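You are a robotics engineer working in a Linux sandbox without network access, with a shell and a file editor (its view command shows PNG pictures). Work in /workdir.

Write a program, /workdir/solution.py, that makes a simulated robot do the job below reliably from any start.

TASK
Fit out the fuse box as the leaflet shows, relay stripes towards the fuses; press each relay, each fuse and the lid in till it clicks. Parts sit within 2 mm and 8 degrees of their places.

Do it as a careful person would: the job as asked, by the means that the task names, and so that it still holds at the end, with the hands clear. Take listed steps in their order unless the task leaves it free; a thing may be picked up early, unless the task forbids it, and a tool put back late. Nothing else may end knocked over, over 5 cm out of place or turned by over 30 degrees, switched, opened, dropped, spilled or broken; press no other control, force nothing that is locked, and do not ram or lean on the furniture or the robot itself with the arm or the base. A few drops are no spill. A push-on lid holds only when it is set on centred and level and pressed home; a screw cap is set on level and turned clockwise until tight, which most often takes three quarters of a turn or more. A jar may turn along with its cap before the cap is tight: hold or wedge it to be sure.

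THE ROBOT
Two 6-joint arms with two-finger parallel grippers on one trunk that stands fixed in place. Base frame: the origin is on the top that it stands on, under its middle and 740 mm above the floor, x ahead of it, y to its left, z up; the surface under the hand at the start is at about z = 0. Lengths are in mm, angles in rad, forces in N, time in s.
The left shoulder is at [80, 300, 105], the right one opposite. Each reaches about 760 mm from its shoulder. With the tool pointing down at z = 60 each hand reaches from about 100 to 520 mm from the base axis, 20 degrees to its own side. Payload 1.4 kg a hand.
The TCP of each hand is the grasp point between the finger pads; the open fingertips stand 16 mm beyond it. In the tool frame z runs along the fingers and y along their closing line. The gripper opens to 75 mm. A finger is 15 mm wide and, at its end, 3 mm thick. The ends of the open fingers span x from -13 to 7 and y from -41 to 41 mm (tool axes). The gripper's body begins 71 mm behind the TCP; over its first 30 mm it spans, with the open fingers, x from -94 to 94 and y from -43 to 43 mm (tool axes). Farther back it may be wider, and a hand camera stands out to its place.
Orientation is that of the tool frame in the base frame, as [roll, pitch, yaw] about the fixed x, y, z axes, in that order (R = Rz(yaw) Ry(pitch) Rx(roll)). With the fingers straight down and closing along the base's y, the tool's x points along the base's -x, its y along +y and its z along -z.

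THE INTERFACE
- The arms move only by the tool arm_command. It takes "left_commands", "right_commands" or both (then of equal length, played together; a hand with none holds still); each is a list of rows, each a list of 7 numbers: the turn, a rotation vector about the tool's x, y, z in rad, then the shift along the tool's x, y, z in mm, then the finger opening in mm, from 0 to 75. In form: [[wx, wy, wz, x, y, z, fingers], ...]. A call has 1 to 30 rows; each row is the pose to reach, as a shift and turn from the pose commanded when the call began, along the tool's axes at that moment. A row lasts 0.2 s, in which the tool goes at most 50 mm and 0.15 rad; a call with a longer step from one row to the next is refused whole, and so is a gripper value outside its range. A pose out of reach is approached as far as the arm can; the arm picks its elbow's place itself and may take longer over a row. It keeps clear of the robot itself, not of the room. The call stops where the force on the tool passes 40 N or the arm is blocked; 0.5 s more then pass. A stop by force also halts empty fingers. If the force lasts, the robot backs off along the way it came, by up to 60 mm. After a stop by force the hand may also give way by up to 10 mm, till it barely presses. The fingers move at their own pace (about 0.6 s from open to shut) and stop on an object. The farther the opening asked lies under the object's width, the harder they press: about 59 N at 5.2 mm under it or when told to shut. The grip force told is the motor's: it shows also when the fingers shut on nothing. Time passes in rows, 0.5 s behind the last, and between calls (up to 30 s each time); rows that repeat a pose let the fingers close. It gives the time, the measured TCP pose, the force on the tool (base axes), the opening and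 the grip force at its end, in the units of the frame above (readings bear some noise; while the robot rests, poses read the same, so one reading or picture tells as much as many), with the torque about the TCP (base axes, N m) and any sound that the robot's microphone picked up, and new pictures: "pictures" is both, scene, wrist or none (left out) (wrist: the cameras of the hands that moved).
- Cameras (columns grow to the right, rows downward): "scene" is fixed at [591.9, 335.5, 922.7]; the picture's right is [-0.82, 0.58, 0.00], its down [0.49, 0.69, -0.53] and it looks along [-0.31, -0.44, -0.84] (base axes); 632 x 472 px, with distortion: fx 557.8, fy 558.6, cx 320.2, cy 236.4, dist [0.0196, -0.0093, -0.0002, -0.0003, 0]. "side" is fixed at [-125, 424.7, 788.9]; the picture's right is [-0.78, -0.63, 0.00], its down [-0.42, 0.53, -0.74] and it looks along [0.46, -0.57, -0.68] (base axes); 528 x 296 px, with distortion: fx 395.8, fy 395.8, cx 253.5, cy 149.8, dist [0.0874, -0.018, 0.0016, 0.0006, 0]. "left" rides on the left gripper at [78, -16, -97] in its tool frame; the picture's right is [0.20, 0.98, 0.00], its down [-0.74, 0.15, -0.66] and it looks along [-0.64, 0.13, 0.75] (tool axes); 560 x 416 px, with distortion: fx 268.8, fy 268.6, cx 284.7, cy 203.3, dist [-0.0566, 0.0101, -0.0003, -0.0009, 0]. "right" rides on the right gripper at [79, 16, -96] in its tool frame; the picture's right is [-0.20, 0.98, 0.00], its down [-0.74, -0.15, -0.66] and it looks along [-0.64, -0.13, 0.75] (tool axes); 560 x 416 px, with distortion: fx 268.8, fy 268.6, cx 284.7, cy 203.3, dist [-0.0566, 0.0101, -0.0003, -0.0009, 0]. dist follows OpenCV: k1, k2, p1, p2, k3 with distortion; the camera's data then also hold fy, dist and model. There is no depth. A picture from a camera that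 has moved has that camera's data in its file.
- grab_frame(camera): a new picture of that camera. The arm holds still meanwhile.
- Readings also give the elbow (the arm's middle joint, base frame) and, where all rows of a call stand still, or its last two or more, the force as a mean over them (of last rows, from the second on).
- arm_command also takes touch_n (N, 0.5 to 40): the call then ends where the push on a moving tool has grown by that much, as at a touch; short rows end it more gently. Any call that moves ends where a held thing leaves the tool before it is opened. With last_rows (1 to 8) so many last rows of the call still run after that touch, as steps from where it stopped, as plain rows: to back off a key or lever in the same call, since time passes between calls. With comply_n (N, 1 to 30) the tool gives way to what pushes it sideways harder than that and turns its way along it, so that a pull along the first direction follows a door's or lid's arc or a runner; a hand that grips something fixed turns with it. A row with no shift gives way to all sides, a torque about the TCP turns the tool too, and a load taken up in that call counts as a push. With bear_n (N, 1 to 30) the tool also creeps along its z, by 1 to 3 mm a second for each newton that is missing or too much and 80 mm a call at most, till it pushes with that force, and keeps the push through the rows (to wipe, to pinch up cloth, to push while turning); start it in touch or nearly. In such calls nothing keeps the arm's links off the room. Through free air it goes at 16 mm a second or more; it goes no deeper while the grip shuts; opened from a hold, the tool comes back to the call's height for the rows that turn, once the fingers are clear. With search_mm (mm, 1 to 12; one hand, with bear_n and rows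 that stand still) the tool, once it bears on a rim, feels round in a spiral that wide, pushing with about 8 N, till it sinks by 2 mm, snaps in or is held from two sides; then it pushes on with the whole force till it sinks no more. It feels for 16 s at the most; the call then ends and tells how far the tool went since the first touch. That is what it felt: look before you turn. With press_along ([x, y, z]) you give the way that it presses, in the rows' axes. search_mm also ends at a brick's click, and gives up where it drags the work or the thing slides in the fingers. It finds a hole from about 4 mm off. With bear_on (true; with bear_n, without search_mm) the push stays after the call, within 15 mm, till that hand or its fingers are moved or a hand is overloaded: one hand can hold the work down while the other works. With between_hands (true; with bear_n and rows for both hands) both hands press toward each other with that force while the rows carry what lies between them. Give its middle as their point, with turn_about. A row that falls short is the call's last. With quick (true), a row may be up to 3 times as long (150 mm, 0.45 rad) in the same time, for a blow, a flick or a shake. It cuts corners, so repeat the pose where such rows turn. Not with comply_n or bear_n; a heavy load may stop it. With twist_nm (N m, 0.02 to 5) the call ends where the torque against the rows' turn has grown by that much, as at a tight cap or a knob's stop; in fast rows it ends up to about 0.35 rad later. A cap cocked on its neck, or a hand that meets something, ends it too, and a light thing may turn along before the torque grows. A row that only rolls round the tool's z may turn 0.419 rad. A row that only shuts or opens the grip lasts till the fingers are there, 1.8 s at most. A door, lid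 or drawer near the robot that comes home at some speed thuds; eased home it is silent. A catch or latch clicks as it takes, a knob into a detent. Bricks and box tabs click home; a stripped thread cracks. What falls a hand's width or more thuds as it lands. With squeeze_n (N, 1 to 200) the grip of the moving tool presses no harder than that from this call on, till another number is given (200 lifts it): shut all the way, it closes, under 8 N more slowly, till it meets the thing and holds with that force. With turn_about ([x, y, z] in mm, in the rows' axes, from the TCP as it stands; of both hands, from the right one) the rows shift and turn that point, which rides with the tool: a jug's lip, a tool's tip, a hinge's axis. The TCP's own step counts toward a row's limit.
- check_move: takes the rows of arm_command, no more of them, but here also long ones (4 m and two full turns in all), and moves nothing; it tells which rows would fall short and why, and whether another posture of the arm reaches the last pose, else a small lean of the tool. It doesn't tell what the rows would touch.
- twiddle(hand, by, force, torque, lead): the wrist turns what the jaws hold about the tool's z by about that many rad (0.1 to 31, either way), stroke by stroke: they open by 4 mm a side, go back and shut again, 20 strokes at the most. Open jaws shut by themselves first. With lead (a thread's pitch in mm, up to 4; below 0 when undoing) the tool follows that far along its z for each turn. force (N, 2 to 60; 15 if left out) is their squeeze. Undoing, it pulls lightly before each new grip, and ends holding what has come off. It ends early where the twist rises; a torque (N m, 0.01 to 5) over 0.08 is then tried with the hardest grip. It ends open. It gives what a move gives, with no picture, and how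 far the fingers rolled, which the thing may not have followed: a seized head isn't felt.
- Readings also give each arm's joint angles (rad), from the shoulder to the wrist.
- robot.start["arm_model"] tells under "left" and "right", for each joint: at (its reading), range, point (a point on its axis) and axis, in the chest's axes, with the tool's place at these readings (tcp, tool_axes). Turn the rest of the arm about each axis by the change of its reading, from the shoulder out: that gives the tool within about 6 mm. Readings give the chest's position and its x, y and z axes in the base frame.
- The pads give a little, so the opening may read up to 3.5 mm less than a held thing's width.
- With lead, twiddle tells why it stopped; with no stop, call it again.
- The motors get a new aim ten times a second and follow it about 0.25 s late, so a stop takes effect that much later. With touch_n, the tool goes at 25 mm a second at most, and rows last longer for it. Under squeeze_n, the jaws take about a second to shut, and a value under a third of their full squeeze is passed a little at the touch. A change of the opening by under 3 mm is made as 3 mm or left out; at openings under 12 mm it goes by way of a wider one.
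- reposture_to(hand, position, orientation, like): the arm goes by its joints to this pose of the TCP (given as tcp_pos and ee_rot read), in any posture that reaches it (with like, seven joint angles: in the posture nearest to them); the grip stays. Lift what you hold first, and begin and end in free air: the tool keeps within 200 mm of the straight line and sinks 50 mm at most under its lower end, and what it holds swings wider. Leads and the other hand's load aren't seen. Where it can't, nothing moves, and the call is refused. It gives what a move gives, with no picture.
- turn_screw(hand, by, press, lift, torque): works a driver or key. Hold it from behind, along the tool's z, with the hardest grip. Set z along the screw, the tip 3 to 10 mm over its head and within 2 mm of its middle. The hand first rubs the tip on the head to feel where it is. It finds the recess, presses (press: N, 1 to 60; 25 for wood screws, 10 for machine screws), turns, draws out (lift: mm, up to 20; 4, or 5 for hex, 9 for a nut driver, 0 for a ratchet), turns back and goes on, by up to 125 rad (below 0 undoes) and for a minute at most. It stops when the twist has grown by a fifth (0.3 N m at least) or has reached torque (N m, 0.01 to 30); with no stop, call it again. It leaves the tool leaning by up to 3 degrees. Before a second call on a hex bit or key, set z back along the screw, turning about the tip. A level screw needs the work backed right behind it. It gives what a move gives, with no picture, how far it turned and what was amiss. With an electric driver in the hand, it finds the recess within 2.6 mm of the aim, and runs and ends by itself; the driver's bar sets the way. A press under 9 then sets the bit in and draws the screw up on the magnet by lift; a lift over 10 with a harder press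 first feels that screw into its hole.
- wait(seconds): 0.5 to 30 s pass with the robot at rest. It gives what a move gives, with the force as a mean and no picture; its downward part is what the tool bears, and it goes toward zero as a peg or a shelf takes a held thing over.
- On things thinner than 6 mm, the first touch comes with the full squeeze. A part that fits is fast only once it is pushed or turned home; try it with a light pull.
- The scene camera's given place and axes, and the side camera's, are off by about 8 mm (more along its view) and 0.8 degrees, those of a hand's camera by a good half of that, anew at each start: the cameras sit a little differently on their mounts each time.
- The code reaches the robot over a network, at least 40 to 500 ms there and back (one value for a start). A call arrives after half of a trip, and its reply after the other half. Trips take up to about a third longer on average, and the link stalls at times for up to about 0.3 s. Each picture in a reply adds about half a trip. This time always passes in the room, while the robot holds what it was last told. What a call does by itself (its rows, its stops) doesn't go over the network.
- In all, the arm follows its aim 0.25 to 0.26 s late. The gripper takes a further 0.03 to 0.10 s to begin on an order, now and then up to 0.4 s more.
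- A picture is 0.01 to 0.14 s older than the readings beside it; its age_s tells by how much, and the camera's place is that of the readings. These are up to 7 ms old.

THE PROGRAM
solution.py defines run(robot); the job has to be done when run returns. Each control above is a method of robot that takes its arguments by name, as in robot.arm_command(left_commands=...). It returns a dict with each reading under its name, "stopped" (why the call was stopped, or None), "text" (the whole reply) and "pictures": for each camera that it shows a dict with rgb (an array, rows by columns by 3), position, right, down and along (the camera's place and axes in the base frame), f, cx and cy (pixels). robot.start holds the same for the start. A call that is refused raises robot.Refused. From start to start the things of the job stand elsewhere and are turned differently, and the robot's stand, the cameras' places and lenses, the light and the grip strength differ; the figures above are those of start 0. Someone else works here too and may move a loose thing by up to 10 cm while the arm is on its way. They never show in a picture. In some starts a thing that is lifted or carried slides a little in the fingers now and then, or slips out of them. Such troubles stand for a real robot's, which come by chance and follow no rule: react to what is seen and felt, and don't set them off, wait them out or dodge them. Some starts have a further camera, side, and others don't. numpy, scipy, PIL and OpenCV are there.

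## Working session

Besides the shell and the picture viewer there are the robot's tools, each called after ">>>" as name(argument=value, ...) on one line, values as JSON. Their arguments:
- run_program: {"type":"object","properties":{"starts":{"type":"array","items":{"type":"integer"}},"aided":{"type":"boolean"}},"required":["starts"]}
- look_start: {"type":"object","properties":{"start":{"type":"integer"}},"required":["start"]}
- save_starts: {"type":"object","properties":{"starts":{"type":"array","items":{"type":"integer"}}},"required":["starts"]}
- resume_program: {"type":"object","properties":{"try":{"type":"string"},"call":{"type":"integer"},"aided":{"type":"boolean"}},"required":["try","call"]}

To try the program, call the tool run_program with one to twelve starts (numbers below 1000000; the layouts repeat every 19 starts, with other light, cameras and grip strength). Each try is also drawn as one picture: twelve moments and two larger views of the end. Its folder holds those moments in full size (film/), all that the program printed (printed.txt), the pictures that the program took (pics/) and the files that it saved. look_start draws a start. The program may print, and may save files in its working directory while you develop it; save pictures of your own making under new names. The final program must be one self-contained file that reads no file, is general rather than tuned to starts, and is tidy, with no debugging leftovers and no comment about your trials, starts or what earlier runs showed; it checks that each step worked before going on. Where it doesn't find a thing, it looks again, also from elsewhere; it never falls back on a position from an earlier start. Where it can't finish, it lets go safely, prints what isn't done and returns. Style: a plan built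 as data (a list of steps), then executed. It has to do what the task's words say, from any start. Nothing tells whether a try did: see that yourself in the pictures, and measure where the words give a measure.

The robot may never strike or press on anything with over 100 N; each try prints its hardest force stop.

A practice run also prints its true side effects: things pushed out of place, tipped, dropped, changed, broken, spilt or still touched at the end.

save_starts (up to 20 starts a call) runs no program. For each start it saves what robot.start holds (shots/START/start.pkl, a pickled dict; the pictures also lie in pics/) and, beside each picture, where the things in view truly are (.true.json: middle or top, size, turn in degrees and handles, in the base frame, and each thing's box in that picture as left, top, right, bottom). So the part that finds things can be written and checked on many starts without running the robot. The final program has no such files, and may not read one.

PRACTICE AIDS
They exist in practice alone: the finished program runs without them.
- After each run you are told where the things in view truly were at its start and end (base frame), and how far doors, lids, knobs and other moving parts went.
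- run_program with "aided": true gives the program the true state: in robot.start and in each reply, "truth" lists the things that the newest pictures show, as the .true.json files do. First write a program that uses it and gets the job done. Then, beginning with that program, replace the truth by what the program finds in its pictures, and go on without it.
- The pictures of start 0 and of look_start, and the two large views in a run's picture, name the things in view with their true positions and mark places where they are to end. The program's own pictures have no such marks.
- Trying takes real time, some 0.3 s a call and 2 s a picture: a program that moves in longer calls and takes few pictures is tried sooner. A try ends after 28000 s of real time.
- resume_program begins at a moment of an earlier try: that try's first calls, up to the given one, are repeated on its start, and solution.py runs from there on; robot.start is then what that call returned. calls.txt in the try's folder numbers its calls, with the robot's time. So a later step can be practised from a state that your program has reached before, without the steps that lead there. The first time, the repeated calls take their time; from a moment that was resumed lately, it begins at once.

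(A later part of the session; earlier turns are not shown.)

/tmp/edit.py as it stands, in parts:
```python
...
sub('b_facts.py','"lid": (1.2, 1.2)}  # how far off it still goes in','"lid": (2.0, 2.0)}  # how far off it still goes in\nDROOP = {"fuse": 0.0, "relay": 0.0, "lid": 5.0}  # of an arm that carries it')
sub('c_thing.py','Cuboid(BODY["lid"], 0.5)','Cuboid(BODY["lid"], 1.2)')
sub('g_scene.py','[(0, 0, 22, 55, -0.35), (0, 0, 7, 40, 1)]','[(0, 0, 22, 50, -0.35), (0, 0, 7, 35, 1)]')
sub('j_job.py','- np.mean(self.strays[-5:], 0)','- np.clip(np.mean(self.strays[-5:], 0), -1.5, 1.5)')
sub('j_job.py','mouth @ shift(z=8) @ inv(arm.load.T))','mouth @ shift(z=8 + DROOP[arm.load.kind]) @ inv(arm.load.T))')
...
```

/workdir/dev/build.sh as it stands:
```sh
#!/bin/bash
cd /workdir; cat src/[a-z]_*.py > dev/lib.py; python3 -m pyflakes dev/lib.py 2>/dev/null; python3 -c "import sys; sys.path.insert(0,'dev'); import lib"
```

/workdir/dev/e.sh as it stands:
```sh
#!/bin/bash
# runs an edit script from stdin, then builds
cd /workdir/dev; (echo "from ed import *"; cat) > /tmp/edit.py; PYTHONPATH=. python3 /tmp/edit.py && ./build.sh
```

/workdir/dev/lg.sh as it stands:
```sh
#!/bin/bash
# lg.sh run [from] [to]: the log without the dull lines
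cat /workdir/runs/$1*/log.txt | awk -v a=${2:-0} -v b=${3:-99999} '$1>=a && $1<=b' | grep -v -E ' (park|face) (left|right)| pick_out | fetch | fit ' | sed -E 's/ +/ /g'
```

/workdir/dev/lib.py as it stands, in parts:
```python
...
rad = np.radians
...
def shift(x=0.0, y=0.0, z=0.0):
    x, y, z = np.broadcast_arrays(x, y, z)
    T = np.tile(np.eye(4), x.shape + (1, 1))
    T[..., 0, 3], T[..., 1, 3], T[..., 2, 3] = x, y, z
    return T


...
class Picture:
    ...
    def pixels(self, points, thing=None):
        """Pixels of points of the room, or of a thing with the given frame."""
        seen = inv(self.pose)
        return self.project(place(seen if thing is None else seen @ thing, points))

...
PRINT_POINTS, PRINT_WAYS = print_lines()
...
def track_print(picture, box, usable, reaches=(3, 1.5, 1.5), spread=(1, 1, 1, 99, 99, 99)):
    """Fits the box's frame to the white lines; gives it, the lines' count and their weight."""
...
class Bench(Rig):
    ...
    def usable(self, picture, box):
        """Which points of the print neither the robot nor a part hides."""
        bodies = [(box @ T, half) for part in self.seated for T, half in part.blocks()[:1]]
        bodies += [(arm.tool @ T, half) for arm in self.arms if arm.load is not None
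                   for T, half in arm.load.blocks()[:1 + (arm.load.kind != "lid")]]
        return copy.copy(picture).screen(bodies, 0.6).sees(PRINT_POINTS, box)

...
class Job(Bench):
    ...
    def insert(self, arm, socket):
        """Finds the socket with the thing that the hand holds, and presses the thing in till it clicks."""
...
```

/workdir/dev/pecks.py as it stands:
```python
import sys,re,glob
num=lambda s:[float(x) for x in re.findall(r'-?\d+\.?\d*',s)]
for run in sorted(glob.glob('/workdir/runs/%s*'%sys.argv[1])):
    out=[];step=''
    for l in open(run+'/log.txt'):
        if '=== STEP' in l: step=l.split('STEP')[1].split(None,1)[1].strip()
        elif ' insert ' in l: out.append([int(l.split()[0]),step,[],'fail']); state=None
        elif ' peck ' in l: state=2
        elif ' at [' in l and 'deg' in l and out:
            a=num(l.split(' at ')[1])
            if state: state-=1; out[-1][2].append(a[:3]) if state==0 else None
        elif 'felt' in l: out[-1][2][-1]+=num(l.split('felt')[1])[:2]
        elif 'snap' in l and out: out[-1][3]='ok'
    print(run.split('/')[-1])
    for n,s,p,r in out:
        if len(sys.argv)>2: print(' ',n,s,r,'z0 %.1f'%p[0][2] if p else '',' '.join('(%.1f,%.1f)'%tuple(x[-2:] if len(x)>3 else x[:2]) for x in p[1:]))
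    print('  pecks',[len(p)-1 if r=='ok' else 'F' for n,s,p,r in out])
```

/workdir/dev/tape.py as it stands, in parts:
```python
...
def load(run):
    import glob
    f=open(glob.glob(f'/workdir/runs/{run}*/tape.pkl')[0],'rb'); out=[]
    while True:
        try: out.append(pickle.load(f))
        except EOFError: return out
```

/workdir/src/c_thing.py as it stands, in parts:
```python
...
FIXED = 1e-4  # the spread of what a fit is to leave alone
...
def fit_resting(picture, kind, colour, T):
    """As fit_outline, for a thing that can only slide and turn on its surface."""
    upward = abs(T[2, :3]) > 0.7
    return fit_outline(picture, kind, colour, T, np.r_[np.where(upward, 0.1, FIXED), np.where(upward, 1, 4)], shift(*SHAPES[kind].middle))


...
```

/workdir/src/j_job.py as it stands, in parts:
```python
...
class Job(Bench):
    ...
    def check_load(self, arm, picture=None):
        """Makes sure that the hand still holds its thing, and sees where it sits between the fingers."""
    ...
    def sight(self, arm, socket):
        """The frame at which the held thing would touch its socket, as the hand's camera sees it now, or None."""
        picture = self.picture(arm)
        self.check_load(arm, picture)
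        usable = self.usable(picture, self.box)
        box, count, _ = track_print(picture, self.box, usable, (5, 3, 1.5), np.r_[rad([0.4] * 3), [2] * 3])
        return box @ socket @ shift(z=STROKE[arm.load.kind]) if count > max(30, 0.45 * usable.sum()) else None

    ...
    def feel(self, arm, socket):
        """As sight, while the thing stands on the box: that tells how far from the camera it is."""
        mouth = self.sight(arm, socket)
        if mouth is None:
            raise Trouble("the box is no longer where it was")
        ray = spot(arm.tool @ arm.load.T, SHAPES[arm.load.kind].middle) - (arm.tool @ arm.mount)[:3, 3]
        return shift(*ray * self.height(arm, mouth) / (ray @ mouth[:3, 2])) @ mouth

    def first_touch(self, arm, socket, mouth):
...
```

```bash
cd /workdir; for s in 1 4; do n=$(grep "STEP 13" runs/031_start$s/log.txt | awk '{print $1}'); grep STEP runs/031_start$s/log.txt | awk '{printf "%s ",$1}'; echo; dev/lg.sh 031_start$s $n | cut -c1-150 | head -42; done; python3 dev/pecks.py 031
```

```text
0 94 146 210 274 317 400 443 499 561 603 676 750 821 
 821 1599.3 === STEP 13 lid
 821 1599.3 close
 822 1600.5 find_box right
 824 1603.7 view_box right pic 8
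 824 1603.7 -> True
 824 1603.7 inspect_lid
 826 1607.4 pick <black [ 306.9 -409.7 63.4] z[0. 0. 1.] fit1.00> <grip right w14 o36 ready1 s9.0>
 829 1613.6 follow moved [ 0. 0. -0.1 1.6 -2. -0.4] <black [ 309.4 -409.1 63.1] z[0. 0. 1.] fit1.00> true clear lid [ 309. -408. 40.]
 831 1621.3 shut right <black [ 309.4 -409.1 63.1] z[0. 0. 1.] fit1.00> [ 0. 0. 62.7 309.4 -409.1 56.1] 14.00
 834 1624.2 held black moved [ 0. -0. -0. 1.2 -0. 0.8] share 0.64 at [ 306.3 -407.1 114.5] true clear lid [ 306. -407. 92.]
 834 1624.2 insert right [ -0. -0. -90. 0. 0. 38.]
 834 1624.2 hover right [ -0. -0. -90. 0. 0. 38.]
 836 1627.6 held black moved [ 0. -0. 0. 0. 0.1 0. ] share 0.53 at [ 354.2 -125.2 147.2] true clear lid [ 353. -126. 126.]
 837 1629.5 find_box right
 839 1631.4 view_box right pic 8
 839 1631.4 -> False
 841 1636.2 view_box right pic 8
 841 1636.2 -> False
 844 1641.0 view_box right pic 8
 844 1641.0 -> False
 847 1649.5 view_box right pic 8
 847 1649.5 -> False
 847 1649.5 TROUBLE no place to look from
 847 1649.5 TROUBLE no place to look from
 850 1661.4 view_box right pic 8
 850 1661.4 -> True
 852 1667.0 held black moved [ 0. -0. 0. 0. 0.1 0. ] share 0.54 at [ 354.4 -125.1 150.2] true clear lid [ 353. -124. 129.]
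 853 1668.9 find_box right
 855 1670.7 view_box right pic 8
 855 1670.7 -> False
 857 1676.0 view_box right pic 8
 857 1676.0 -> False
 860 1680.7 view_box right pic 8
 860 1680.7 -> False
 863 1689.2 view_box right pic 8
 863 1689.2 -> False
 863 1689.2 TROUBLE no place to look from
 863 1689.2 TROUBLE no place to look from
 866 1702.1 view_box right pic 8
 866 1702.1 -> True
 868 1707.9 held black moved [-0. -0. 0. -0.2 0.1 -0.1] share 0.48 at [ 355.3 -123.3 149. ] true clear lid [ 354. -122. 127.]
 869 1709.8 find_box right
0 93 158 218 341 408 490 535 602 644 719 779 843 924 
 924 1949.4 === STEP 13 lid
 924 1949.4 close
 925 1950.8 find_box right
 928 1954.2 view_box right pic 8
 928 1954.2 -> True
 928 1954.2 inspect_lid
 930 1958.0 pick <black [ 349.3 -360.8 61.6] z[ 0. -0. 1.] fit1.00> <grip right w14 o36 ready1 s9.0>
 933 1964.6 follow moved [-0. 0. 0.2 1.6 -1.9 0.3] <black [ 351.4 -359.5 61.9] z[-0. 0. 1.] fit1.00> true clear lid [ 350. -360. 40.]
 935 1972.9 shut right <black [ 351.4 -359.5 61.9] z[-0. 0. 1.] fit1.00> [ -0. -0. 82.6 351.4 -359.5 54.9] 14.00
 938 1976.3 held black moved [ 0. -0. 0. 0.9 -0.1 0.7] share 0.61 at [ 348.3 -358.8 113.3] true clear lid [ 347. -359. 92.]
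 938 1976.3 insert right [ -0. -0. -90. 0. 0. 38.]
 938 1976.3 hover right [ -0. -0. -90. 0. 0. 38.]
 940 1981.3 held black moved [ 0. -0. 0. 0.1 -0. 0.1] share 0.54 at [308.5 -91.7 148.4] true clear lid [309. -94. 127.]
 941 1983.6 find_box right
 943 1985.7 view_box right pic 8
 943 1985.7 -> False
 946 1993.6 view_box right pic 8
 946 1993.6 -> False
 948 1999.2 view_box right pic 8
 948 1999.2 -> False
 950 2009.6 view_box right pic 8
 950 2009.6 -> False
 953 2022.8 view_box right pic 8
 953 2022.8 -> True
 955 2030.0 held black moved [ 0. -0. 0. 0. -0. 0.] share 0.49 at [309. -91.2 149.2] true clear lid [309. -94. 128.]
 956 2032.3 find_box right
 958 2034.4 view_box right pic 8
 958 2034.4 -> False
 961 2041.9 view_box right pic 8
 961 2041.9 -> False
 963 2047.3 view_box right pic 8
 963 2047.3 -> False
 966 2058.1 view_box right pic 8
 966 2058.1 -> False
 969 2070.3 view_box right pic 8
 969 2070.3 -> True
 971 2077.7 held black moved [ 0. -0. 0. 0. -0. 0.] share 0.49 at [308.9 -91.2 149.8] true clear lid [309. -94. 129.]
 972 2080.0 find_box right
 974 2082.0 view_box right pic 8
 974 2082.0 -> False
 976 2090.0 view_box right pic 8
 976 2090.0 -> False
031_start1
  pecks [1, 2, 1, 1, 9, 1, 3, 1, 1, 3, 3, 1, 'F', 'F', 'F']
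031_start4
  pecks [2, 1, 1, 1, 5, 1, 1, 1, 4, 1, 1, 2, 'F', 'F', 'F']
```

```bash
cd /workdir; python3 - <<'E'
import sys,pickle; sys.path.insert(0,'/workdir/dev')
from lib import *
import wrap
ims=[]
for f in('031_start1/d/0836_sight','031_start4/d/0940_sight'):
    p,box,S,c,T,tool=pickle.load(open(f'/workdir/runs/{f}.pkl','rb'))
    im=cv2.resize(p.rgb,None,fx=1.7,fy=1.7,interpolation=cv2.INTER_CUBIC)
    k,n,job=pickle.load(open(__import__('glob').glob(f'/workdir/runs/{f[:10]}/d/*state13*')[0],'rb'))
    u=job.usable(p,box)
    for a in p.pixels(PRINT_POINTS[u],box): cv2.circle(im,tuple((a*1.7+.35).round().astype(int)),1,(255,0,255),-1)
    print(u.sum(),track_print(p,box,u,(5,3,1.5), np.r_[rad([0.4] * 3), [2] * 3])[1]); ims.append(im)
cv2.imwrite('/workdir/v/a.png',np.hstack(ims)[...,::-1])
E
```

```text
95 30
93 0
```

View /workdir/v/a.png

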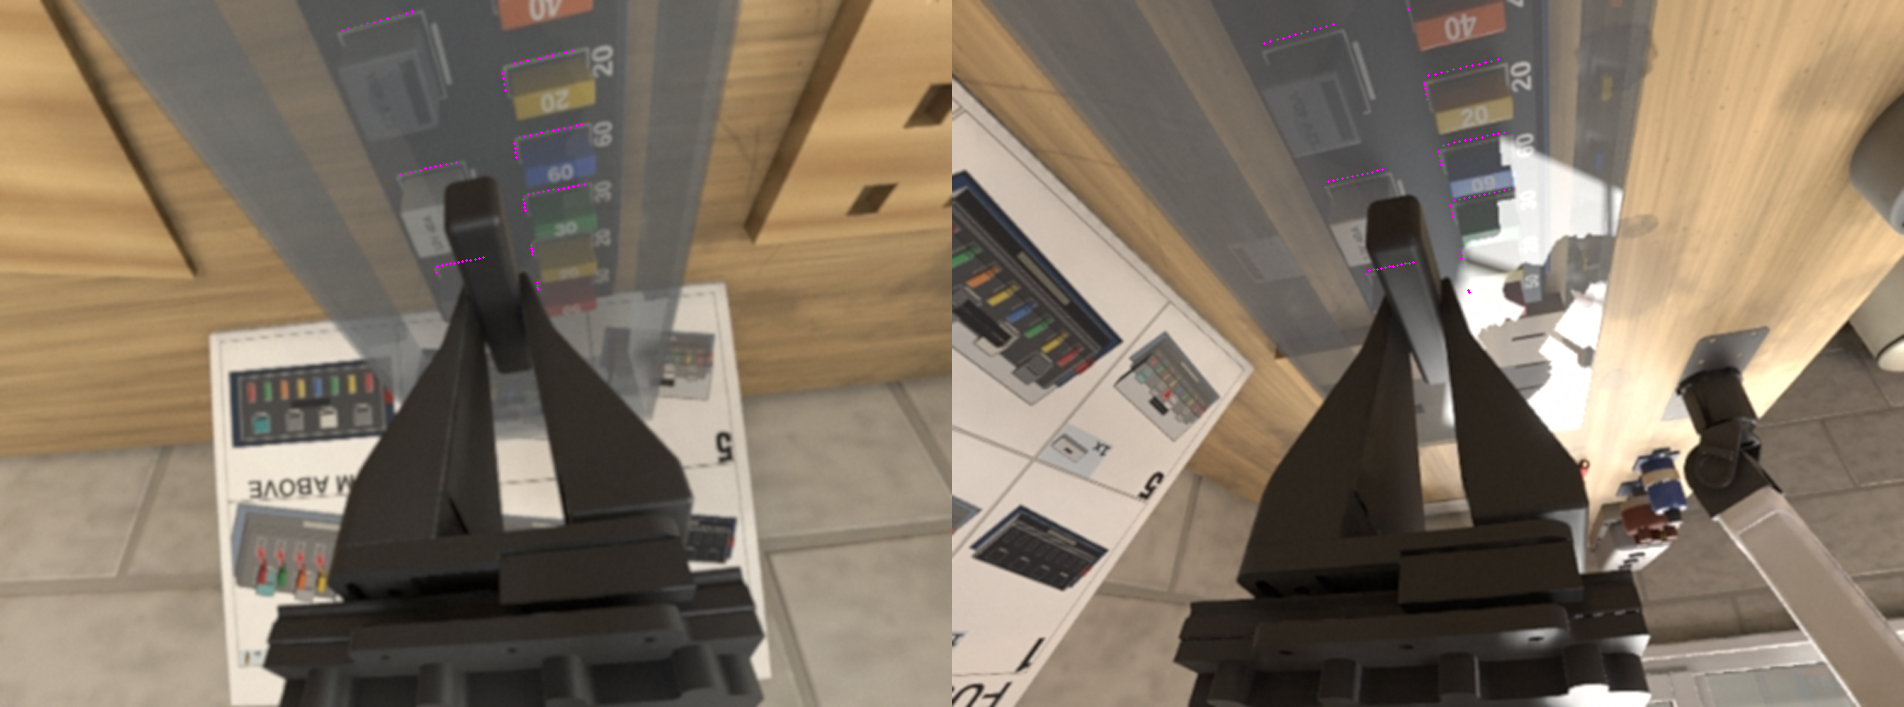

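```bash
cd /workdir; dev/e.sh <<'E'
sub('j_job.py','''        self.check_load(arm, picture)
        usable''','''        self.check_load(arm, picture)
        if arm.load.kind == "lid":  # it dims the print, and needs no fine aim
            return self.box @ socket @ shift(z=STROKE["lid"])
        usable''')
sub('j_job.py','''(arm.tool @ arm.mount)[:3, 3]
        return shift''','''(arm.tool @ arm.mount)[:3, 3]
        ray = mouth[:3, 2] if arm.load.kind == "lid" else ray
        return shift''')
sub('c_thing.py','np.where(upward, 1, 4)','np.where(upward, 0.3, 4)')
E
dev/lg.sh 031_start4 843 885 | cut -c1-170; dev/lg.sh 031_start1 317 400 | grep -E "felt|peck|held|snap" | cut -c1-120
```

```text
 843 1783.2 === STEP 12 fuse 8, red
 843 1783.2 inspect <red [494.3 55.2 3.9] z[-0.3 -1. -0. ] fit0.71>
 847 1790.3 -> <red [495. 56. 3.8] z[-0.3 -1. -0. ] fit0.74>
 847 1790.3 -> <red [495. 56. 3.8] z[-0.3 -1. -0. ] fit0.74>
 848 1792.2 pick <red [495. 56. 3.8] z[-0.3 -1. -0. ] fit0.74> <grip left w34 o48 ready0 s2.4>
 850 1796.0 follow moved [ 0.6 -0. -0. -0.8 -0.7 -1.2] <red [496.2 57. 3. ] z[-0.3 -1. -0. ] fit0.74> true red fuse [496. 64. 4.]
 852 1800.1 follow moved [-0. 0. -0. -0.9 -1.5 -1. ] <red [497.9 57.5 2.1] z[-0.3 -1. -0. ] fit0.74> true red fuse [496. 64. 4.]
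 854 1808.3 shut left <red [497.9 57.5 2.1] z[-0.3 -1. -0. ] fit0.74> [ 57.5 -76.1 57.5 500.9 68.1 2.1] 34.00
 856 1810.7 TROUBLE the fingers shut to 22 mm on the red fuse
 856 1810.7 recover
 858 1813.5 inspect <red [497.9 57.5 2.1] z[-0.3 -1. -0. ] fit0.74>
 860 1818.4 -> <red [498.1 62.3 4. ] z[-0.2 -1. 0. ] fit0.87>
 860 1818.4 -> <red [498.1 62.3 4. ] z[-0.2 -1. 0. ] fit0.87>
 861 1820.8 pick <red [498.1 62.3 4. ] z[-0.2 -1. 0. ] fit0.87> <grip left w34 o48 ready0 s2.6>
 863 1825.3 follow moved [ 0.1 0. -0. -1.2 -0.3 0.4] <red [498.2 61.9 2.8] z[-0.2 -1. 0. ] fit0.87> true red fuse [498. 70. 4.]
 865 1829.4 follow moved [ 0.4 0. -0. -0.7 -1.8 -1.4] <red [500.4 62.7 2.1] z[-0.2 -1. 0. ] fit0.87> true red fuse [498. 70. 4.]
 867 1837.7 shut left <red [500.4 62.7 2.1] z[-0.2 -1. 0. ] fit0.87> [ 59.3 -75.1 59.3 503. 73.4 2.1] 34.00
 870 1840.9 held red moved [ 0. 0. -0. -1.1 -0.2 -0.8] share 0.71 at [498.8 64. 52.2] true red fuse [496. 71. 54.]
 870 1840.9 lay_down left
 875 1850.5 inspect <red [175.1 47.1 4.3] z[-0.5 -0.9 0. ] fit1.00>
 878 1856.0 -> <red [172.3 48.7 3.2] z[-0.5 -0.9 0. ] fit1.00>
 878 1856.0 -> <red [172.3 48.7 3.2] z[-0.5 -0.9 0. ] fit1.00>
 880 1858.1 pick <red [172.3 48.7 3.2] z[-0.5 -0.9 0. ] fit1.00> <grip left w29 o43 ready1 s6.3>
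 883 1864.5 follow moved [-0.7 -0. -0. -0.3 0.3 1.7] <red [171.1 47.4 2.9] z[-0.5 -0.9 -0. ] fit1.00> true red fuse [175. 54. 4.]
 885 1872.8 shut left <red [171.1 47.4 2.9] z[-0.5 -0.9 -0. ] fit1.00> [ 46.6 -81. 46.6 176.6 56.9 2.9] 29.00
 331 651.9 held red moved [-0. 0. 0. 0.4 0.1 0.3] share 0.65 at [448. 299.6 54.3] true red fuse [445. 295. 55.]
 334 659.8 held red moved [ 0. 0. 0. 0. -0.1 0. ] share 0.59 at [229.4 -17.1 81.1] true red fuse [237. -14. 79.]
 345 678.6 held red moved [-0. 0. -0. -0.4 -0. -0.3] share 0.51 at [231.5 -16.1 82.1] true red fuse [236. -14. 79.]
 347 681.7 held red moved [ 0. 0. -0. -0.5 -0. -0.4] share 0.64 at [461.8 -87.5 123.5] true red fuse [461. -88. 117.]
 349 685.8 held red moved [-0. 0. 0. 0. 0.1 0. ] share 0.54 at [460.7 -86. 80.5] true red fuse [460. -87. 74.]
 349 685.8 peck right [ -0. -0.1 -174.4 461.2 -85.6 62.2] [2.2 2.2]
 352 691.9 held red moved [ 0. 0. -0. 0.1 -0.1 0.1] share 0.62 at [459.4 -88. 73.6] true red fuse [460. -91. 67.]
 352 691.9 felt [ 0.8 3.3 -0. ] mouth moved [ 1.2 -1.1 0.3]
 352 691.9 peck right [ -0.1 -0.3 -174. 459.9 -84.7 62.5] [0. 0.]
 357 702.1 held red moved [ 0. 0. -0. -0. -0.2 -0. ] share 0.59 at [460.4 -85.8 73.1] true red fuse [460. -86. 67.]
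 357 702.1 felt [ 0.7 -1.3 0. ] mouth moved [-1.1 2.5 -0.5]
 357 702.1 peck right [ -0.2 -0.2 -174.4 461.2 -87.1 62.1] [-0.2 0.4]
 362 712.3 held red moved [ 0. 0. -0. -0.1 -0.1 -0.1] share 0.58 at [462.1 -88. 73.4] true red fuse [461. -88. 67.]
 362 712.3 felt [-0.6 0.6 0. ] mouth moved [-0.1 0.4 0.3]
 362 712.3 peck right [ -0.1 -0.3 -174.5 461.4 -87.5 62.4] [0. 0.3]
 367 722.6 held red moved [-0. 0. -0. -0.1 -0.1 -0. ] share 0.65 at [462.1 -88.9 73.3] true red fuse [461. -89. 67.]
 367 722.6 felt [-0.6 1.5 0. ] mouth moved [ 0. 0. -0.1]
 367 722.6 peck right [ -0.3 -0.3 -174.4 461.4 -87.5 62.3] [ 0.2 -0. ]
 372 732.7 held red moved [-0. 0. -0. 0.1 -0. 0.1] share 0.60 at [461. -87.2 73.3] true red fuse [461. -88. 67.]
 372 732.7 felt [-0.1 0.3 -0. ] mouth moved [ 0.4 -0.5 0.1]
 372 732.7 peck right [ -0.1 -0.4 -174.5 460.9 -87. 62.3] [ 0.5 -0.1]
 377 743.0 held red moved [-0. 0. -0. -0.1 -0.1 -0.1] share 0.47 at [459.8 -86.8 73.6] true red fuse [459. -87. 67.]
 377 743.0 felt [ 1.2 -0.8 0. ] mouth moved [-0.1 0.6 0.3]
 377 743.0 peck right [ -0.2 -0.2 -174.4 461. -87.5 62.6] [ 0.3 -0. ]
 382 753.2 held red moved [-0. 0. -0. -0. -0. -0.] share 0.54 at [460.7 -87.7 73.5] true red fuse [460. -88. 67.]
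 382 753.2 felt [ 0.5 0.4 -0. ] mouth moved [-0.1 -0.2 -0.1]
 382 753.2 peck right [ -0.2 -0.3 -174.3 461.2 -87.3 62.5] [-0.2 -0.9]
 387 763.5 held red moved [-0. 0. -0. 0.2 0.1 0.1] share 0.68 at [461. -86.5 73.1] true red fuse [460. -87. 67.]
 387 763.5 felt [-0. -0.5 -0. ] mouth moved [ 0.1 -0.3 -0.3]
 387 763.5 peck right [ -0.2 -0.3 -174.3 461.1 -87. 62.1] [-0.8 -0.8]
 392 773.7 held red moved [ 0. 0. -0. -0. -0.1 -0. ] share 0.67 at [462. -88. 73.4] true red fuse [462. -88. 67.]
 392 773.7 felt [-1.1 1. 0. ] mouth moved [0.2 0.1 0.2]
 392 773.7 peck right [ -0.2 -0.4 -174.3 460.9 -87.1 62.4] [-0.9 -1. ]
 396 784.0 !! arm_command stopped: None heard: snap
```

```bash
cd /workdir; dev/e.sh <<'E'
sub('c_thing.py','np.where(upward, 0.3, 4)','np.where(upward, FIXED, 4)')
E
for r in 031_start1 031_start4 029_start0 029_start1 029_start3 029_start4 030_start18; do echo $r $(ls runs/$r/pics/*.png | wc -l) pics; ls -l --time-style=full-iso runs/$r/d/*state* runs/$r/log.txt runs/$r/film.png | awk '{printf "%s ", substr($7,1,8)}'; echo; tail -1 runs/$r/log.txt | cut -c1-20; done; du -sh runs; df -h . | tail -1; nproc
```

```text
031_start1 254 pics
16:33:05 16:35:06 16:37:57 16:40:37 16:42:37 16:47:00 16:48:35 16:50:29 16:52:22 16:53:47 16:56:56 17:00:00 17:02:35 00:00:00 17:14:00 
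1018 2065.7    park 
031_start4 277 pics
16:33:23 16:36:12 16:39:05 16:44:24 16:47:19 16:50:21 16:51:50 16:53:52 16:55:43 16:59:05 17:01:26 17:03:55 17:06:28 00:00:00 17:19:18 
1107 2446.8    park 
029_start0 215 pics
15:21:11 15:25:59 15:29:05 15:30:56 15:33:46 15:35:46 15:37:29 15:39:59 15:51:00 15:52:45 15:59:38 00:00:00 16:00:15 
 952 2106.8        T
029_start1 193 pics
15:20:47 15:23:11 15:31:06 15:37:35 15:41:09 15:46:55 00:00:00 15:49:18 
 768 1507.7    TROUB
029_start3 177 pics
15:21:27 15:24:12 15:29:02 15:31:32 15:34:06 15:36:23 15:38:07 00:00:00 15:47:25 
 730 1458.4        T
029_start4 99 pics
15:21:16 15:24:06 15:29:09 00:00:00 15:30:22 
 328  696.6         
030_start18 84 pics
16:20:49 16:27:27 16:27:29 00:00:00 16:27:27 
 245  548.4    park 
2.7G	runs
/dev/vda        252G  4.3G   77G   6% /
2
```

>>> run_program(starts=[19,21,22,24,25,26,27,28], aided=true)

```text
start 19: the program ran to its end; ended at 1939 s after 998 calls; force stops 0; side effects: none; picture: runs/032_start19/film.png
truly, at the start (base frame, mm): fuse box middle [310.0, -190.0, 25.0], turned -90.0 degrees; red fuse middle [410.0, -51.0, 4.0], turned 2.0 degrees; yellow fuse middle [129.0, -90.0, 4.0], turned -120.0 degrees; green fuse middle [501.0, 72.0, 4.0], turned 76.0 degrees; blue fuse middle [202.0, -164.0, 4.0], turned 39.0 degrees; yellow fuse middle [358.0, 224.0, 4.0], turned -18.0 degrees; orange fuse middle [324.0, 112.0, 24.0], turned 90.0 degrees; green fuse middle [324.0, 67.0, 24.0], turned 90.0 degrees; red fuse middle [466.0, -32.0, 4.0], turned -165.0 degrees; grey relay middle [387.0, 122.0, 28.0], turned 90.0 degrees; white relay middle [387.0, 58.0, 28.0], turned 90.0 degrees; grey relay middle [449.0, -119.0, 14.0], turned -157.0 degrees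; teal relay middle [282.0, 202.0, 14.0], turned 19.0 degrees; clear lid middle [309.0, -490.0, 40.0], turned 156.0 degrees; lid board middle [356.0, -443.0, 5.0], turned -90.0 degrees; black plug middle [327.0, 467.0, 8.0], turned 0.0 degrees
truly, at the end (base frame, mm): fuse box middle [310.0, -190.0, 25.0], turned -90.0 degrees; red fuse middle [283.0, -82.0, 55.0], turned -90.0 degrees; yellow fuse middle [283.0, -206.0, 55.0], turned 90.0 degrees; green fuse middle [283.0, -268.0, 55.0], turned 90.0 degrees; blue fuse middle [283.0, -175.0, 54.0], turned 90.0 degrees; yellow fuse middle [283.0, -113.0, 55.0], turned -90.0 degrees; orange fuse middle [283.0, -237.0, 55.0], turned 90.0 degrees; green fuse middle [283.0, -144.0, 55.0], turned 90.0 degrees; red fuse middle [283.0, -299.0, 55.0], turned -90.0 degrees; grey relay middle [340.0, -97.0, 58.0], turned 90.0 degrees; white relay middle [340.0, -159.0, 58.0], turned 90.0 degrees; grey relay middle [340.0, -221.0, 58.0], turned 90.0 degrees; teal relay middle [340.0, -283.0, 58.0], turned 90.0 degrees; clear lid middle [310.0, -190.0, 71.0], turned -90.0 degrees; lid board middle [356.0, -443.0, 5.0], turned -90.0 degrees
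relay 2, white: no white relay is to be seen
reached 15 call 998 t 1939 cpu 191

start 21: the program ran to its end; ended at 1640 s after 847 calls; force stops 1, the hardest at 40 N; side effects: none; picture: runs/032_start21/film.png
truly, at the start (base frame, mm): fuse box middle [329.0, -57.0, 25.0], turned -19.0 degrees; red fuse middle [411.0, 382.0, 4.0], turned -26.0 degrees; yellow fuse middle [198.0, 275.0, 4.0], turned 117.0 degrees; green fuse middle [55.0, 98.0, 4.0], turned 116.0 degrees; blue fuse middle [335.0, 106.0, 4.0], turned 7.0 degrees; yellow fuse middle [440.0, 98.0, 4.0], turned -166.0 degrees; orange fuse middle [324.0, 262.0, 24.0], turned 90.0 degrees; green fuse middle [324.0, 217.0, 24.0], turned 90.0 degrees; red fuse middle [283.0, 379.0, 4.0], turned 166.0 degrees; grey relay middle [387.0, 272.0, 28.0], turned 90.0 degrees; white relay middle [387.0, 208.0, 28.0], turned 90.0 degrees; grey relay middle [503.0, 155.0, 14.0], turned -98.0 degrees; teal relay middle [456.0, 359.0, 14.0], turned 35.0 degrees; clear lid middle [309.0, -302.0, 40.0], turned 162.0 degrees; fuse and relay board middle [354.0, 240.0, 10.0], turned -90.0 degrees; lid board middle [344.0, -327.0, 5.0], turned -100.0 degrees
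truly, at the end (base frame, mm): fuse box middle [329.0, -57.0, 25.0], turned -19.0 degrees; red fuse middle [217.0, -48.0, 55.0], turned -19.0 degrees; yellow fuse middle [335.0, -88.0, 55.0], turned -19.0 degrees; green fuse middle [394.0, -108.0, 55.0], turned -19.0 degrees; blue fuse middle [306.0, -78.0, 55.0], turned -19.0 degrees; yellow fuse middle [247.0, -58.0, 55.0], turned -19.0 degrees; orange fuse middle [364.0, -98.0, 55.0], turned 161.0 degrees; green fuse middle [276.0, -68.0, 55.0], turned 161.0 degrees; red fuse middle [423.0, -118.0, 55.0], turned 161.0 degrees; grey relay middle [251.0, 1.0, 58.0], turned 161.0 degrees; white relay middle [309.0, -19.0, 58.0], turned 161.0 degrees; grey relay middle [368.0, -39.0, 58.0], turned 161.0 degrees; teal relay middle [427.0, -59.0, 58.0], turned 161.0 degrees; clear lid middle [329.0, -57.0, 71.0], turned 161.0 degrees; lid board middle [344.0, -327.0, 5.0], turned -100.0 degrees; red plug middle [257.0, 572.0, 8.0], turned 0.0 degrees
relay 4, teal: the fingers met something above the teal relay
reached 15 call 847 t 1640 cpu 119

start 22: the program ran to its end; ended at 2016 s after 1010 calls; force stops 0; side effects: none; picture: runs/032_start22/film.png
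truly, at the start (base frame, mm): fuse box middle [310.0, -40.0, 25.0], turned -90.0 degrees; red fuse middle [165.0, 37.0, 4.0], turned 107.0 degrees; yellow fuse middle [272.0, 366.0, 4.0], turned 89.0 degrees; green fuse middle [462.0, 20.0, 4.0], turned 24.0 degrees; blue fuse middle [170.0, 380.0, 4.0], turned 174.0 degrees; yellow fuse middle [342.0, 396.0, 4.0], turned 48.0 degrees; orange fuse middle [324.0, 262.0, 24.0], turned 90.0 degrees; green fuse middle [324.0, 217.0, 24.0], turned 90.0 degrees; red fuse middle [534.0, 325.0, 4.0], turned -63.0 degrees; grey relay middle [387.0, 272.0, 28.0], turned 90.0 degrees; white relay middle [387.0, 208.0, 28.0], turned 90.0 degrees; grey relay middle [497.0, 203.0, 14.0], turned 96.0 degrees; teal relay middle [498.0, 104.0, 14.0], turned 22.0 degrees; clear lid middle [312.0, -367.0, 40.0], turned 142.0 degrees; fuse and relay board middle [354.0, 240.0, 10.0], turned -90.0 degrees; lid board middle [348.0, -324.0, 5.0], turned -90.0 degrees
truly, at the end (base frame, mm): fuse box middle [310.0, -40.0, 25.0], turned -90.0 degrees; red fuse middle [283.0, 68.0, 55.0], turned 90.0 degrees; yellow fuse middle [283.0, -56.0, 55.0], turned -90.0 degrees; green fuse middle [283.0, 6.0, 55.0], turned 90.0 degrees; blue fuse middle [283.0, -25.0, 55.0], turned 90.0 degrees; yellow fuse middle [283.0, 37.0, 55.0], turned -90.0 degrees; orange fuse middle [283.0, -87.0, 55.0], turned 90.0 degrees; green fuse middle [283.0, -118.0, 55.0], turned -90.0 degrees; red fuse middle [283.0, -149.0, 55.0], turned -90.0 degrees; grey relay middle [340.0, 53.0, 58.0], turned 90.0 degrees; white relay middle [340.0, -9.0, 58.0], turned 90.0 degrees; grey relay middle [340.0, -71.0, 58.0], turned 90.0 degrees; teal relay middle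 [340.0, -133.0, 58.0], turned 90.0 degrees; clear lid middle [310.0, -40.0, 71.0], turned -90.0 degrees; lid board middle [348.0, -324.0, 5.0], turned -90.0 degrees; red plug middle [257.0, 572.0, 8.0], turned 0.0 degrees
relay 2, white: no white relay is to be seen
reached 15 call 1010 t 2016 cpu 190

start 24: the program ran to its end; ended at 663 s after 338 calls; force stops 0; side effects: none; picture: runs/032_start24/film.png
truly, at the start (base frame, mm): fuse box middle [214.0, -206.0, 25.0], turned 81.0 degrees; red fuse middle [103.0, 162.0, 4.0], turned -18.0 degrees; yellow fuse middle [287.0, 294.0, 4.0], turned 7.0 degrees; green fuse middle [338.0, 257.0, 4.0], turned -168.0 degrees; blue fuse middle [403.0, -50.0, 4.0], turned 70.0 degrees; yellow fuse middle [219.0, 204.0, 4.0], turned 97.0 degrees; orange fuse middle [274.0, 112.0, 24.0], turned 90.0 degrees; green fuse middle [274.0, 67.0, 24.0], turned 90.0 degrees; red fuse middle [343.0, -142.0, 4.0], turned -150.0 degrees; grey relay middle [337.0, 122.0, 28.0], turned 90.0 degrees; white relay middle [337.0, 58.0, 28.0], turned 90.0 degrees; grey relay middle [251.0, 224.0, 14.0], turned 97.0 degrees; teal relay middle [473.0, 104.0, 14.0], turned 87.0 degrees; clear lid middle [311.0, -519.0, 40.0], turned 33.0 degrees; fuse box leaflet middle [563.0, -148.0, 133.0], turned -85.0 degrees; lid board middle [309.0, -470.0, 5.0], turned -86.0 degrees
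truly, at the end (base frame, mm): fuse box middle [214.0, -206.0, 25.0], turned 81.0 degrees; red fuse middle [103.0, 162.0, 4.0], turned -18.0 degrees; yellow fuse middle [287.0, 294.0, 4.0], turned 7.0 degrees; green fuse middle [338.0, 257.0, 4.0], turned -168.0 degrees; blue fuse middle [403.0, -50.0, 4.0], turned 70.0 degrees; yellow fuse middle [219.0, 204.0, 4.0], turned 97.0 degrees; orange fuse middle [274.0, 112.0, 24.0], turned 90.0 degrees; green fuse middle [274.0, 67.0, 24.0], turned 90.0 degrees; red fuse middle [343.0, -142.0, 4.0], turned -150.0 degrees; grey relay middle [427.0, 257.0, 14.0], turned -132.0 degrees; white relay middle [337.0, 58.0, 28.0], turned 90.0 degrees; grey relay middle [251.0, 224.0, 14.0], turned 97.0 degrees; teal relay middle [473.0, 104.0, 14.0], turned 87.0 degrees; clear lid middle [311.0, -519.0, 40.0], turned 33.0 degrees; lid board middle [309.0, -470.0, 5.0], turned -86.0 degrees; red plug middle [242.0, 457.0, 8.0], turned 0.0 degrees
relay 1, grey: the socket can't be made out
relay 1, grey: the socket can't be made out
relay 1, grey: the socket can't be made out
relay 1, grey: the socket can't be made out
GAVE UP at 1 relay 1, grey call 331

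start 25: the program ran to its end; ended at 2052 s after 936 calls; force stops 0; side effects: none; picture: runs/032_start25/film.png
truly, at the start (base frame, mm): fuse box middle [225.0, -87.0, 25.0], turned 10.0 degrees; red fuse middle [458.0, 347.0, 4.0], turned -33.0 degrees; yellow fuse middle [275.0, 325.0, 4.0], turned -158.0 degrees; green fuse middle [422.0, -38.0, 4.0], turned -141.0 degrees; blue fuse middle [200.0, 31.0, 4.0], turned -83.0 degrees; yellow fuse middle [490.0, 231.0, 4.0], turned 124.0 degrees; orange fuse middle [274.0, 212.0, 24.0], turned 90.0 degrees; green fuse middle [274.0, 167.0, 24.0], turned 90.0 degrees; red fuse middle [34.0, 132.0, 4.0], turned -135.0 degrees; grey relay middle [337.0, 222.0, 28.0], turned 90.0 degrees; white relay middle [337.0, 158.0, 28.0], turned 90.0 degrees; grey relay middle [190.0, 302.0, 14.0], turned 173.0 degrees; teal relay middle [312.0, 52.0, 14.0], turned 30.0 degrees; clear lid middle [291.0, -381.0, 40.0], turned -55.0 degrees; lid board middle [303.0, -327.0, 5.0], turned -68.0 degrees; fuse and relay board middle [304.0, 190.0, 10.0], turned -90.0 degrees
truly, at the end (base frame, mm): fuse box middle [225.0, -87.0, 25.0], turned 10.0 degrees; red fuse middle [123.0, -133.0, 55.0], turned 10.0 degrees; yellow fuse middle [245.0, -111.0, 55.0], turned -170.0 degrees; green fuse middle [184.0, -122.0, 55.0], turned 10.0 degrees; blue fuse middle [214.0, -116.0, 55.0], turned 10.0 degrees; yellow fuse middle [153.0, -127.0, 55.0], turned -170.0 degrees; orange fuse middle [160.0, 16.0, 4.0], turned -173.0 degrees; green fuse middle [274.0, 168.0, 24.0], turned 90.0 degrees; red fuse middle [34.0, 132.0, 4.0], turned -135.0 degrees; grey relay middle [128.0, -74.0, 58.0], turned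 -170.0 degrees; white relay middle [189.0, -63.0, 58.0], turned -170.0 degrees; grey relay middle [250.0, -52.0, 58.0], turned -169.0 degrees; teal relay middle [311.0, -41.0, 58.0], turned -170.0 degrees; clear lid middle [291.0, -381.0, 40.0], turned -55.0 degrees; lid board middle [303.0, -327.0, 5.0], turned -68.0 degrees; red plug middle [207.0, 522.0, 8.0], turned 0.0 degrees
relay 3, grey: no grey relay is to be seen
fuse 6, orange: the orange fuse is no longer where it was
fuse 6, orange: the orange fuse is no longer where it was
fuse 6, orange: the orange fuse is no longer where it was
fuse 6, orange: the orange fuse is no longer where it was
GAVE UP at 10 fuse 6, orange call 934

start 26: the program ran to its end; ended at 1815 s after 853 calls; force stops 0; side effects: none; picture: runs/032_start26/film.png
truly, at the start (base frame, mm): fuse box middle [280.0, -140.0, 25.0], turned 18.0 degrees; red fuse middle [587.0, 130.0, 4.0], turned 70.0 degrees; yellow fuse middle [142.0, 216.0, 4.0], turned 1.0 degrees; green fuse middle [575.0, 213.0, 4.0], turned 82.0 degrees; blue fuse middle [471.0, -52.0, 4.0], turned -165.0 degrees; yellow fuse middle [423.0, 9.0, 4.0], turned 3.0 degrees; orange fuse middle [324.0, 162.0, 24.0], turned 90.0 degrees; green fuse middle [324.0, 117.0, 24.0], turned 90.0 degrees; red fuse middle [126.0, 47.0, 4.0], turned -104.0 degrees; grey relay middle [387.0, 172.0, 28.0], turned 90.0 degrees; white relay middle [387.0, 108.0, 28.0], turned 90.0 degrees; grey relay middle [515.0, 119.0, 14.0], turned -73.0 degrees; teal relay middle [447.0, 260.0, 14.0], turned 110.0 degrees; clear lid middle [328.0, -420.0, 40.0], turned -140.0 degrees; lid board middle [362.0, -375.0, 5.0], turned -91.0 degrees; fuse and relay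 board middle [354.0, 140.0, 10.0], turned -90.0 degrees
truly, at the end (base frame, mm): fuse box middle [280.0, -140.0, 25.0], turned 18.0 degrees; red fuse middle [392.0, -132.0, 54.0], turned 18.0 degrees; yellow fuse middle [303.0, -161.0, 54.0], turned 18.0 degrees; green fuse middle [244.0, -180.0, 55.0], turned 18.0 degrees; blue fuse middle [274.0, -171.0, 55.0], turned -162.0 degrees; yellow fuse middle [215.0, -190.0, 55.0], turned 18.0 degrees; orange fuse middle [333.0, -151.0, 55.0], turned 18.0 degrees; green fuse middle [362.0, -142.0, 54.0], turned 18.0 degrees; red fuse middle [185.0, -199.0, 55.0], turned 18.0 degrees; grey relay middle [182.0, -140.0, 58.0], turned -162.0 degrees; white relay middle [241.0, -121.0, 58.0], turned -162.0 degrees; grey relay middle [300.0, -102.0, 58.0], turned -162.0 degrees; teal relay middle [359.0, -83.0, 58.0], turned -163.0 degrees; clear lid middle [280.0, -140.0, 71.0], turned -162.0 degrees; lid board middle [362.0, -375.0, 5.0], turned -91.0 degrees; red plug middle [292.0, 507.0, 8.0], turned 0.0 degrees
fuse 8, red: the right hand didn't get round the part
reached 15 call 853 t 1815 cpu 113

start 27: the program ran to its end; ended at 1818 s after 871 calls; force stops 0; side effects: none; picture: runs/032_start27/film.png
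truly, at the start (base frame, mm): fuse box middle [271.0, -108.0, 25.0], turned 173.0 degrees; red fuse middle [155.0, 54.0, 4.0], turned 174.0 degrees; yellow fuse middle [282.0, 8.0, 4.0], turned 23.0 degrees; green fuse middle [334.0, 286.0, 4.0], turned -53.0 degrees; blue fuse middle [474.0, -61.0, 4.0], turned 28.0 degrees; yellow fuse middle [173.0, 249.0, 4.0], turned 171.0 degrees; orange fuse middle [324.0, 162.0, 24.0], turned 90.0 degrees; green fuse middle [324.0, 117.0, 24.0], turned 90.0 degrees; red fuse middle [451.0, 303.0, 4.0], turned -55.0 degrees; grey relay middle [387.0, 172.0, 28.0], turned 90.0 degrees; white relay middle [387.0, 108.0, 28.0], turned 90.0 degrees; grey relay middle [480.0, 4.0, 14.0], turned 88.0 degrees; teal relay middle [508.0, 177.0, 14.0], turned 107.0 degrees; clear lid middle [324.0, -393.0, 40.0], turned 170.0 degrees; lid board middle [317.0, -387.0, 5.0], turned -87.0 degrees; fuse and relay board middle [354.0, 140.0, 10.0], turned -90.0 degrees
truly, at the end (base frame, mm): fuse box middle [271.0, -108.0, 25.0], turned 173.0 degrees; red fuse middle [166.0, -69.0, 55.0], turned 173.0 degrees; yellow fuse middle [351.0, -90.0, 55.0], turned 173.0 degrees; green fuse middle [320.0, -87.0, 55.0], turned -7.0 degrees; blue fuse middle [289.0, -83.0, 55.0], turned 173.0 degrees; yellow fuse middle [259.0, -79.0, 54.0], turned 173.0 degrees; orange fuse middle [228.0, -76.0, 55.0], turned 173.0 degrees; green fuse middle [197.0, -72.0, 55.0], turned -7.0 degrees; red fuse middle [382.0, -94.0, 55.0], turned 173.0 degrees; grey relay middle [237.0, -134.0, 58.0], turned -6.0 degrees; white relay middle [298.0, -141.0, 58.0], turned -7.0 degrees; grey relay middle [360.0, -148.0, 58.0], turned -7.0 degrees; teal relay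 middle [175.0, -127.0, 58.0], turned -6.0 degrees; clear lid middle [271.0, -108.0, 71.0], turned 173.0 degrees; red plug middle [257.0, 472.0, 8.0], turned 0.0 degrees; lid board middle [317.0, -387.0, 5.0], turned -87.0 degrees
fuse 1, red: the red fuse is no longer where it was
fuse 4, blue: the fingers shut to 21 mm on the blue fuse
reached 15 call 871 t 1818 cpu 109

start 28: the program ran to its end; ended at 1749 s after 812 calls; force stops 0; side effects: none; picture: runs/032_start28/film.png
truly, at the start (base frame, mm): fuse box middle [316.0, -101.0, 25.0], turned -178.0 degrees; red fuse middle [142.0, 222.0, 4.0], turned 68.0 degrees; yellow fuse middle [331.0, 27.0, 4.0], turned -6.0 degrees; green fuse middle [571.0, 125.0, 4.0], turned -61.0 degrees; blue fuse middle [408.0, 18.0, 4.0], turned 6.0 degrees; yellow fuse middle [112.0, -34.0, 4.0], turned -128.0 degrees; orange fuse middle [324.0, 162.0, 24.0], turned 90.0 degrees; green fuse middle [324.0, 117.0, 24.0], turned 90.0 degrees; red fuse middle [524.0, 285.0, 4.0], turned -119.0 degrees; grey relay middle [387.0, 172.0, 28.0], turned 90.0 degrees; white relay middle [387.0, 108.0, 28.0], turned 90.0 degrees; grey relay middle [171.0, 68.0, 14.0], turned 44.0 degrees; teal relay middle [292.0, 23.0, 14.0], turned -87.0 degrees; clear lid middle [320.0, -457.0, 40.0], turned -51.0 degrees; fuse and relay board middle [354.0, 140.0, 10.0], turned -90.0 degrees; lid board middle [320.0, -453.0, 5.0], turned -92.0 degrees
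truly, at the end (base frame, mm): fuse box middle [316.0, -101.0, 25.0], turned -178.0 degrees; red fuse middle [142.0, 222.0, 4.0], turned 68.0 degrees; yellow fuse middle [299.0, -75.0, 55.0], turned -178.0 degrees; green fuse middle [571.0, 125.0, 4.0], turned -61.0 degrees; blue fuse middle [330.0, -74.0, 55.0], turned -178.0 degrees; yellow fuse middle [392.0, -71.0, 55.0], turned 2.0 degrees; orange fuse middle [269.0, -76.0, 55.0], turned 2.0 degrees; green fuse middle [361.0, -72.0, 55.0], turned -178.0 degrees; red fuse middle [423.0, -70.0, 55.0], turned -178.0 degrees; grey relay middle [286.0, -132.0, 58.0], turned 2.0 degrees; white relay middle [348.0, -130.0, 58.0], turned 2.0 degrees; grey relay middle [410.0, -127.0, 58.0], turned 2.0 degrees; teal relay middle [224.0, -135.0, 58.0], turned 2.0 degrees; clear lid middle [320.0, -457.0, 40.0], turned -51.0 degrees; lid board middle [320.0, -453.0, 5.0], turned -92.0 degrees; red plug middle [257.0, 472.0, 8.0], turned 0.0 degrees
relay 1, grey: a move was refused: row 1 steps farther than a row can; nothing moved
fuse 2, yellow: the yellow fuse is no longer where it was
fuse 7, green: the fingers can't get at the green fuse
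fuse 7, green: the fingers can't get at the green fuse
fuse 7, green: the fingers can't get at the green fuse
fuse 7, green: the fingers can't get at the green fuse
GAVE UP at 11 fuse 7, green call 810
```

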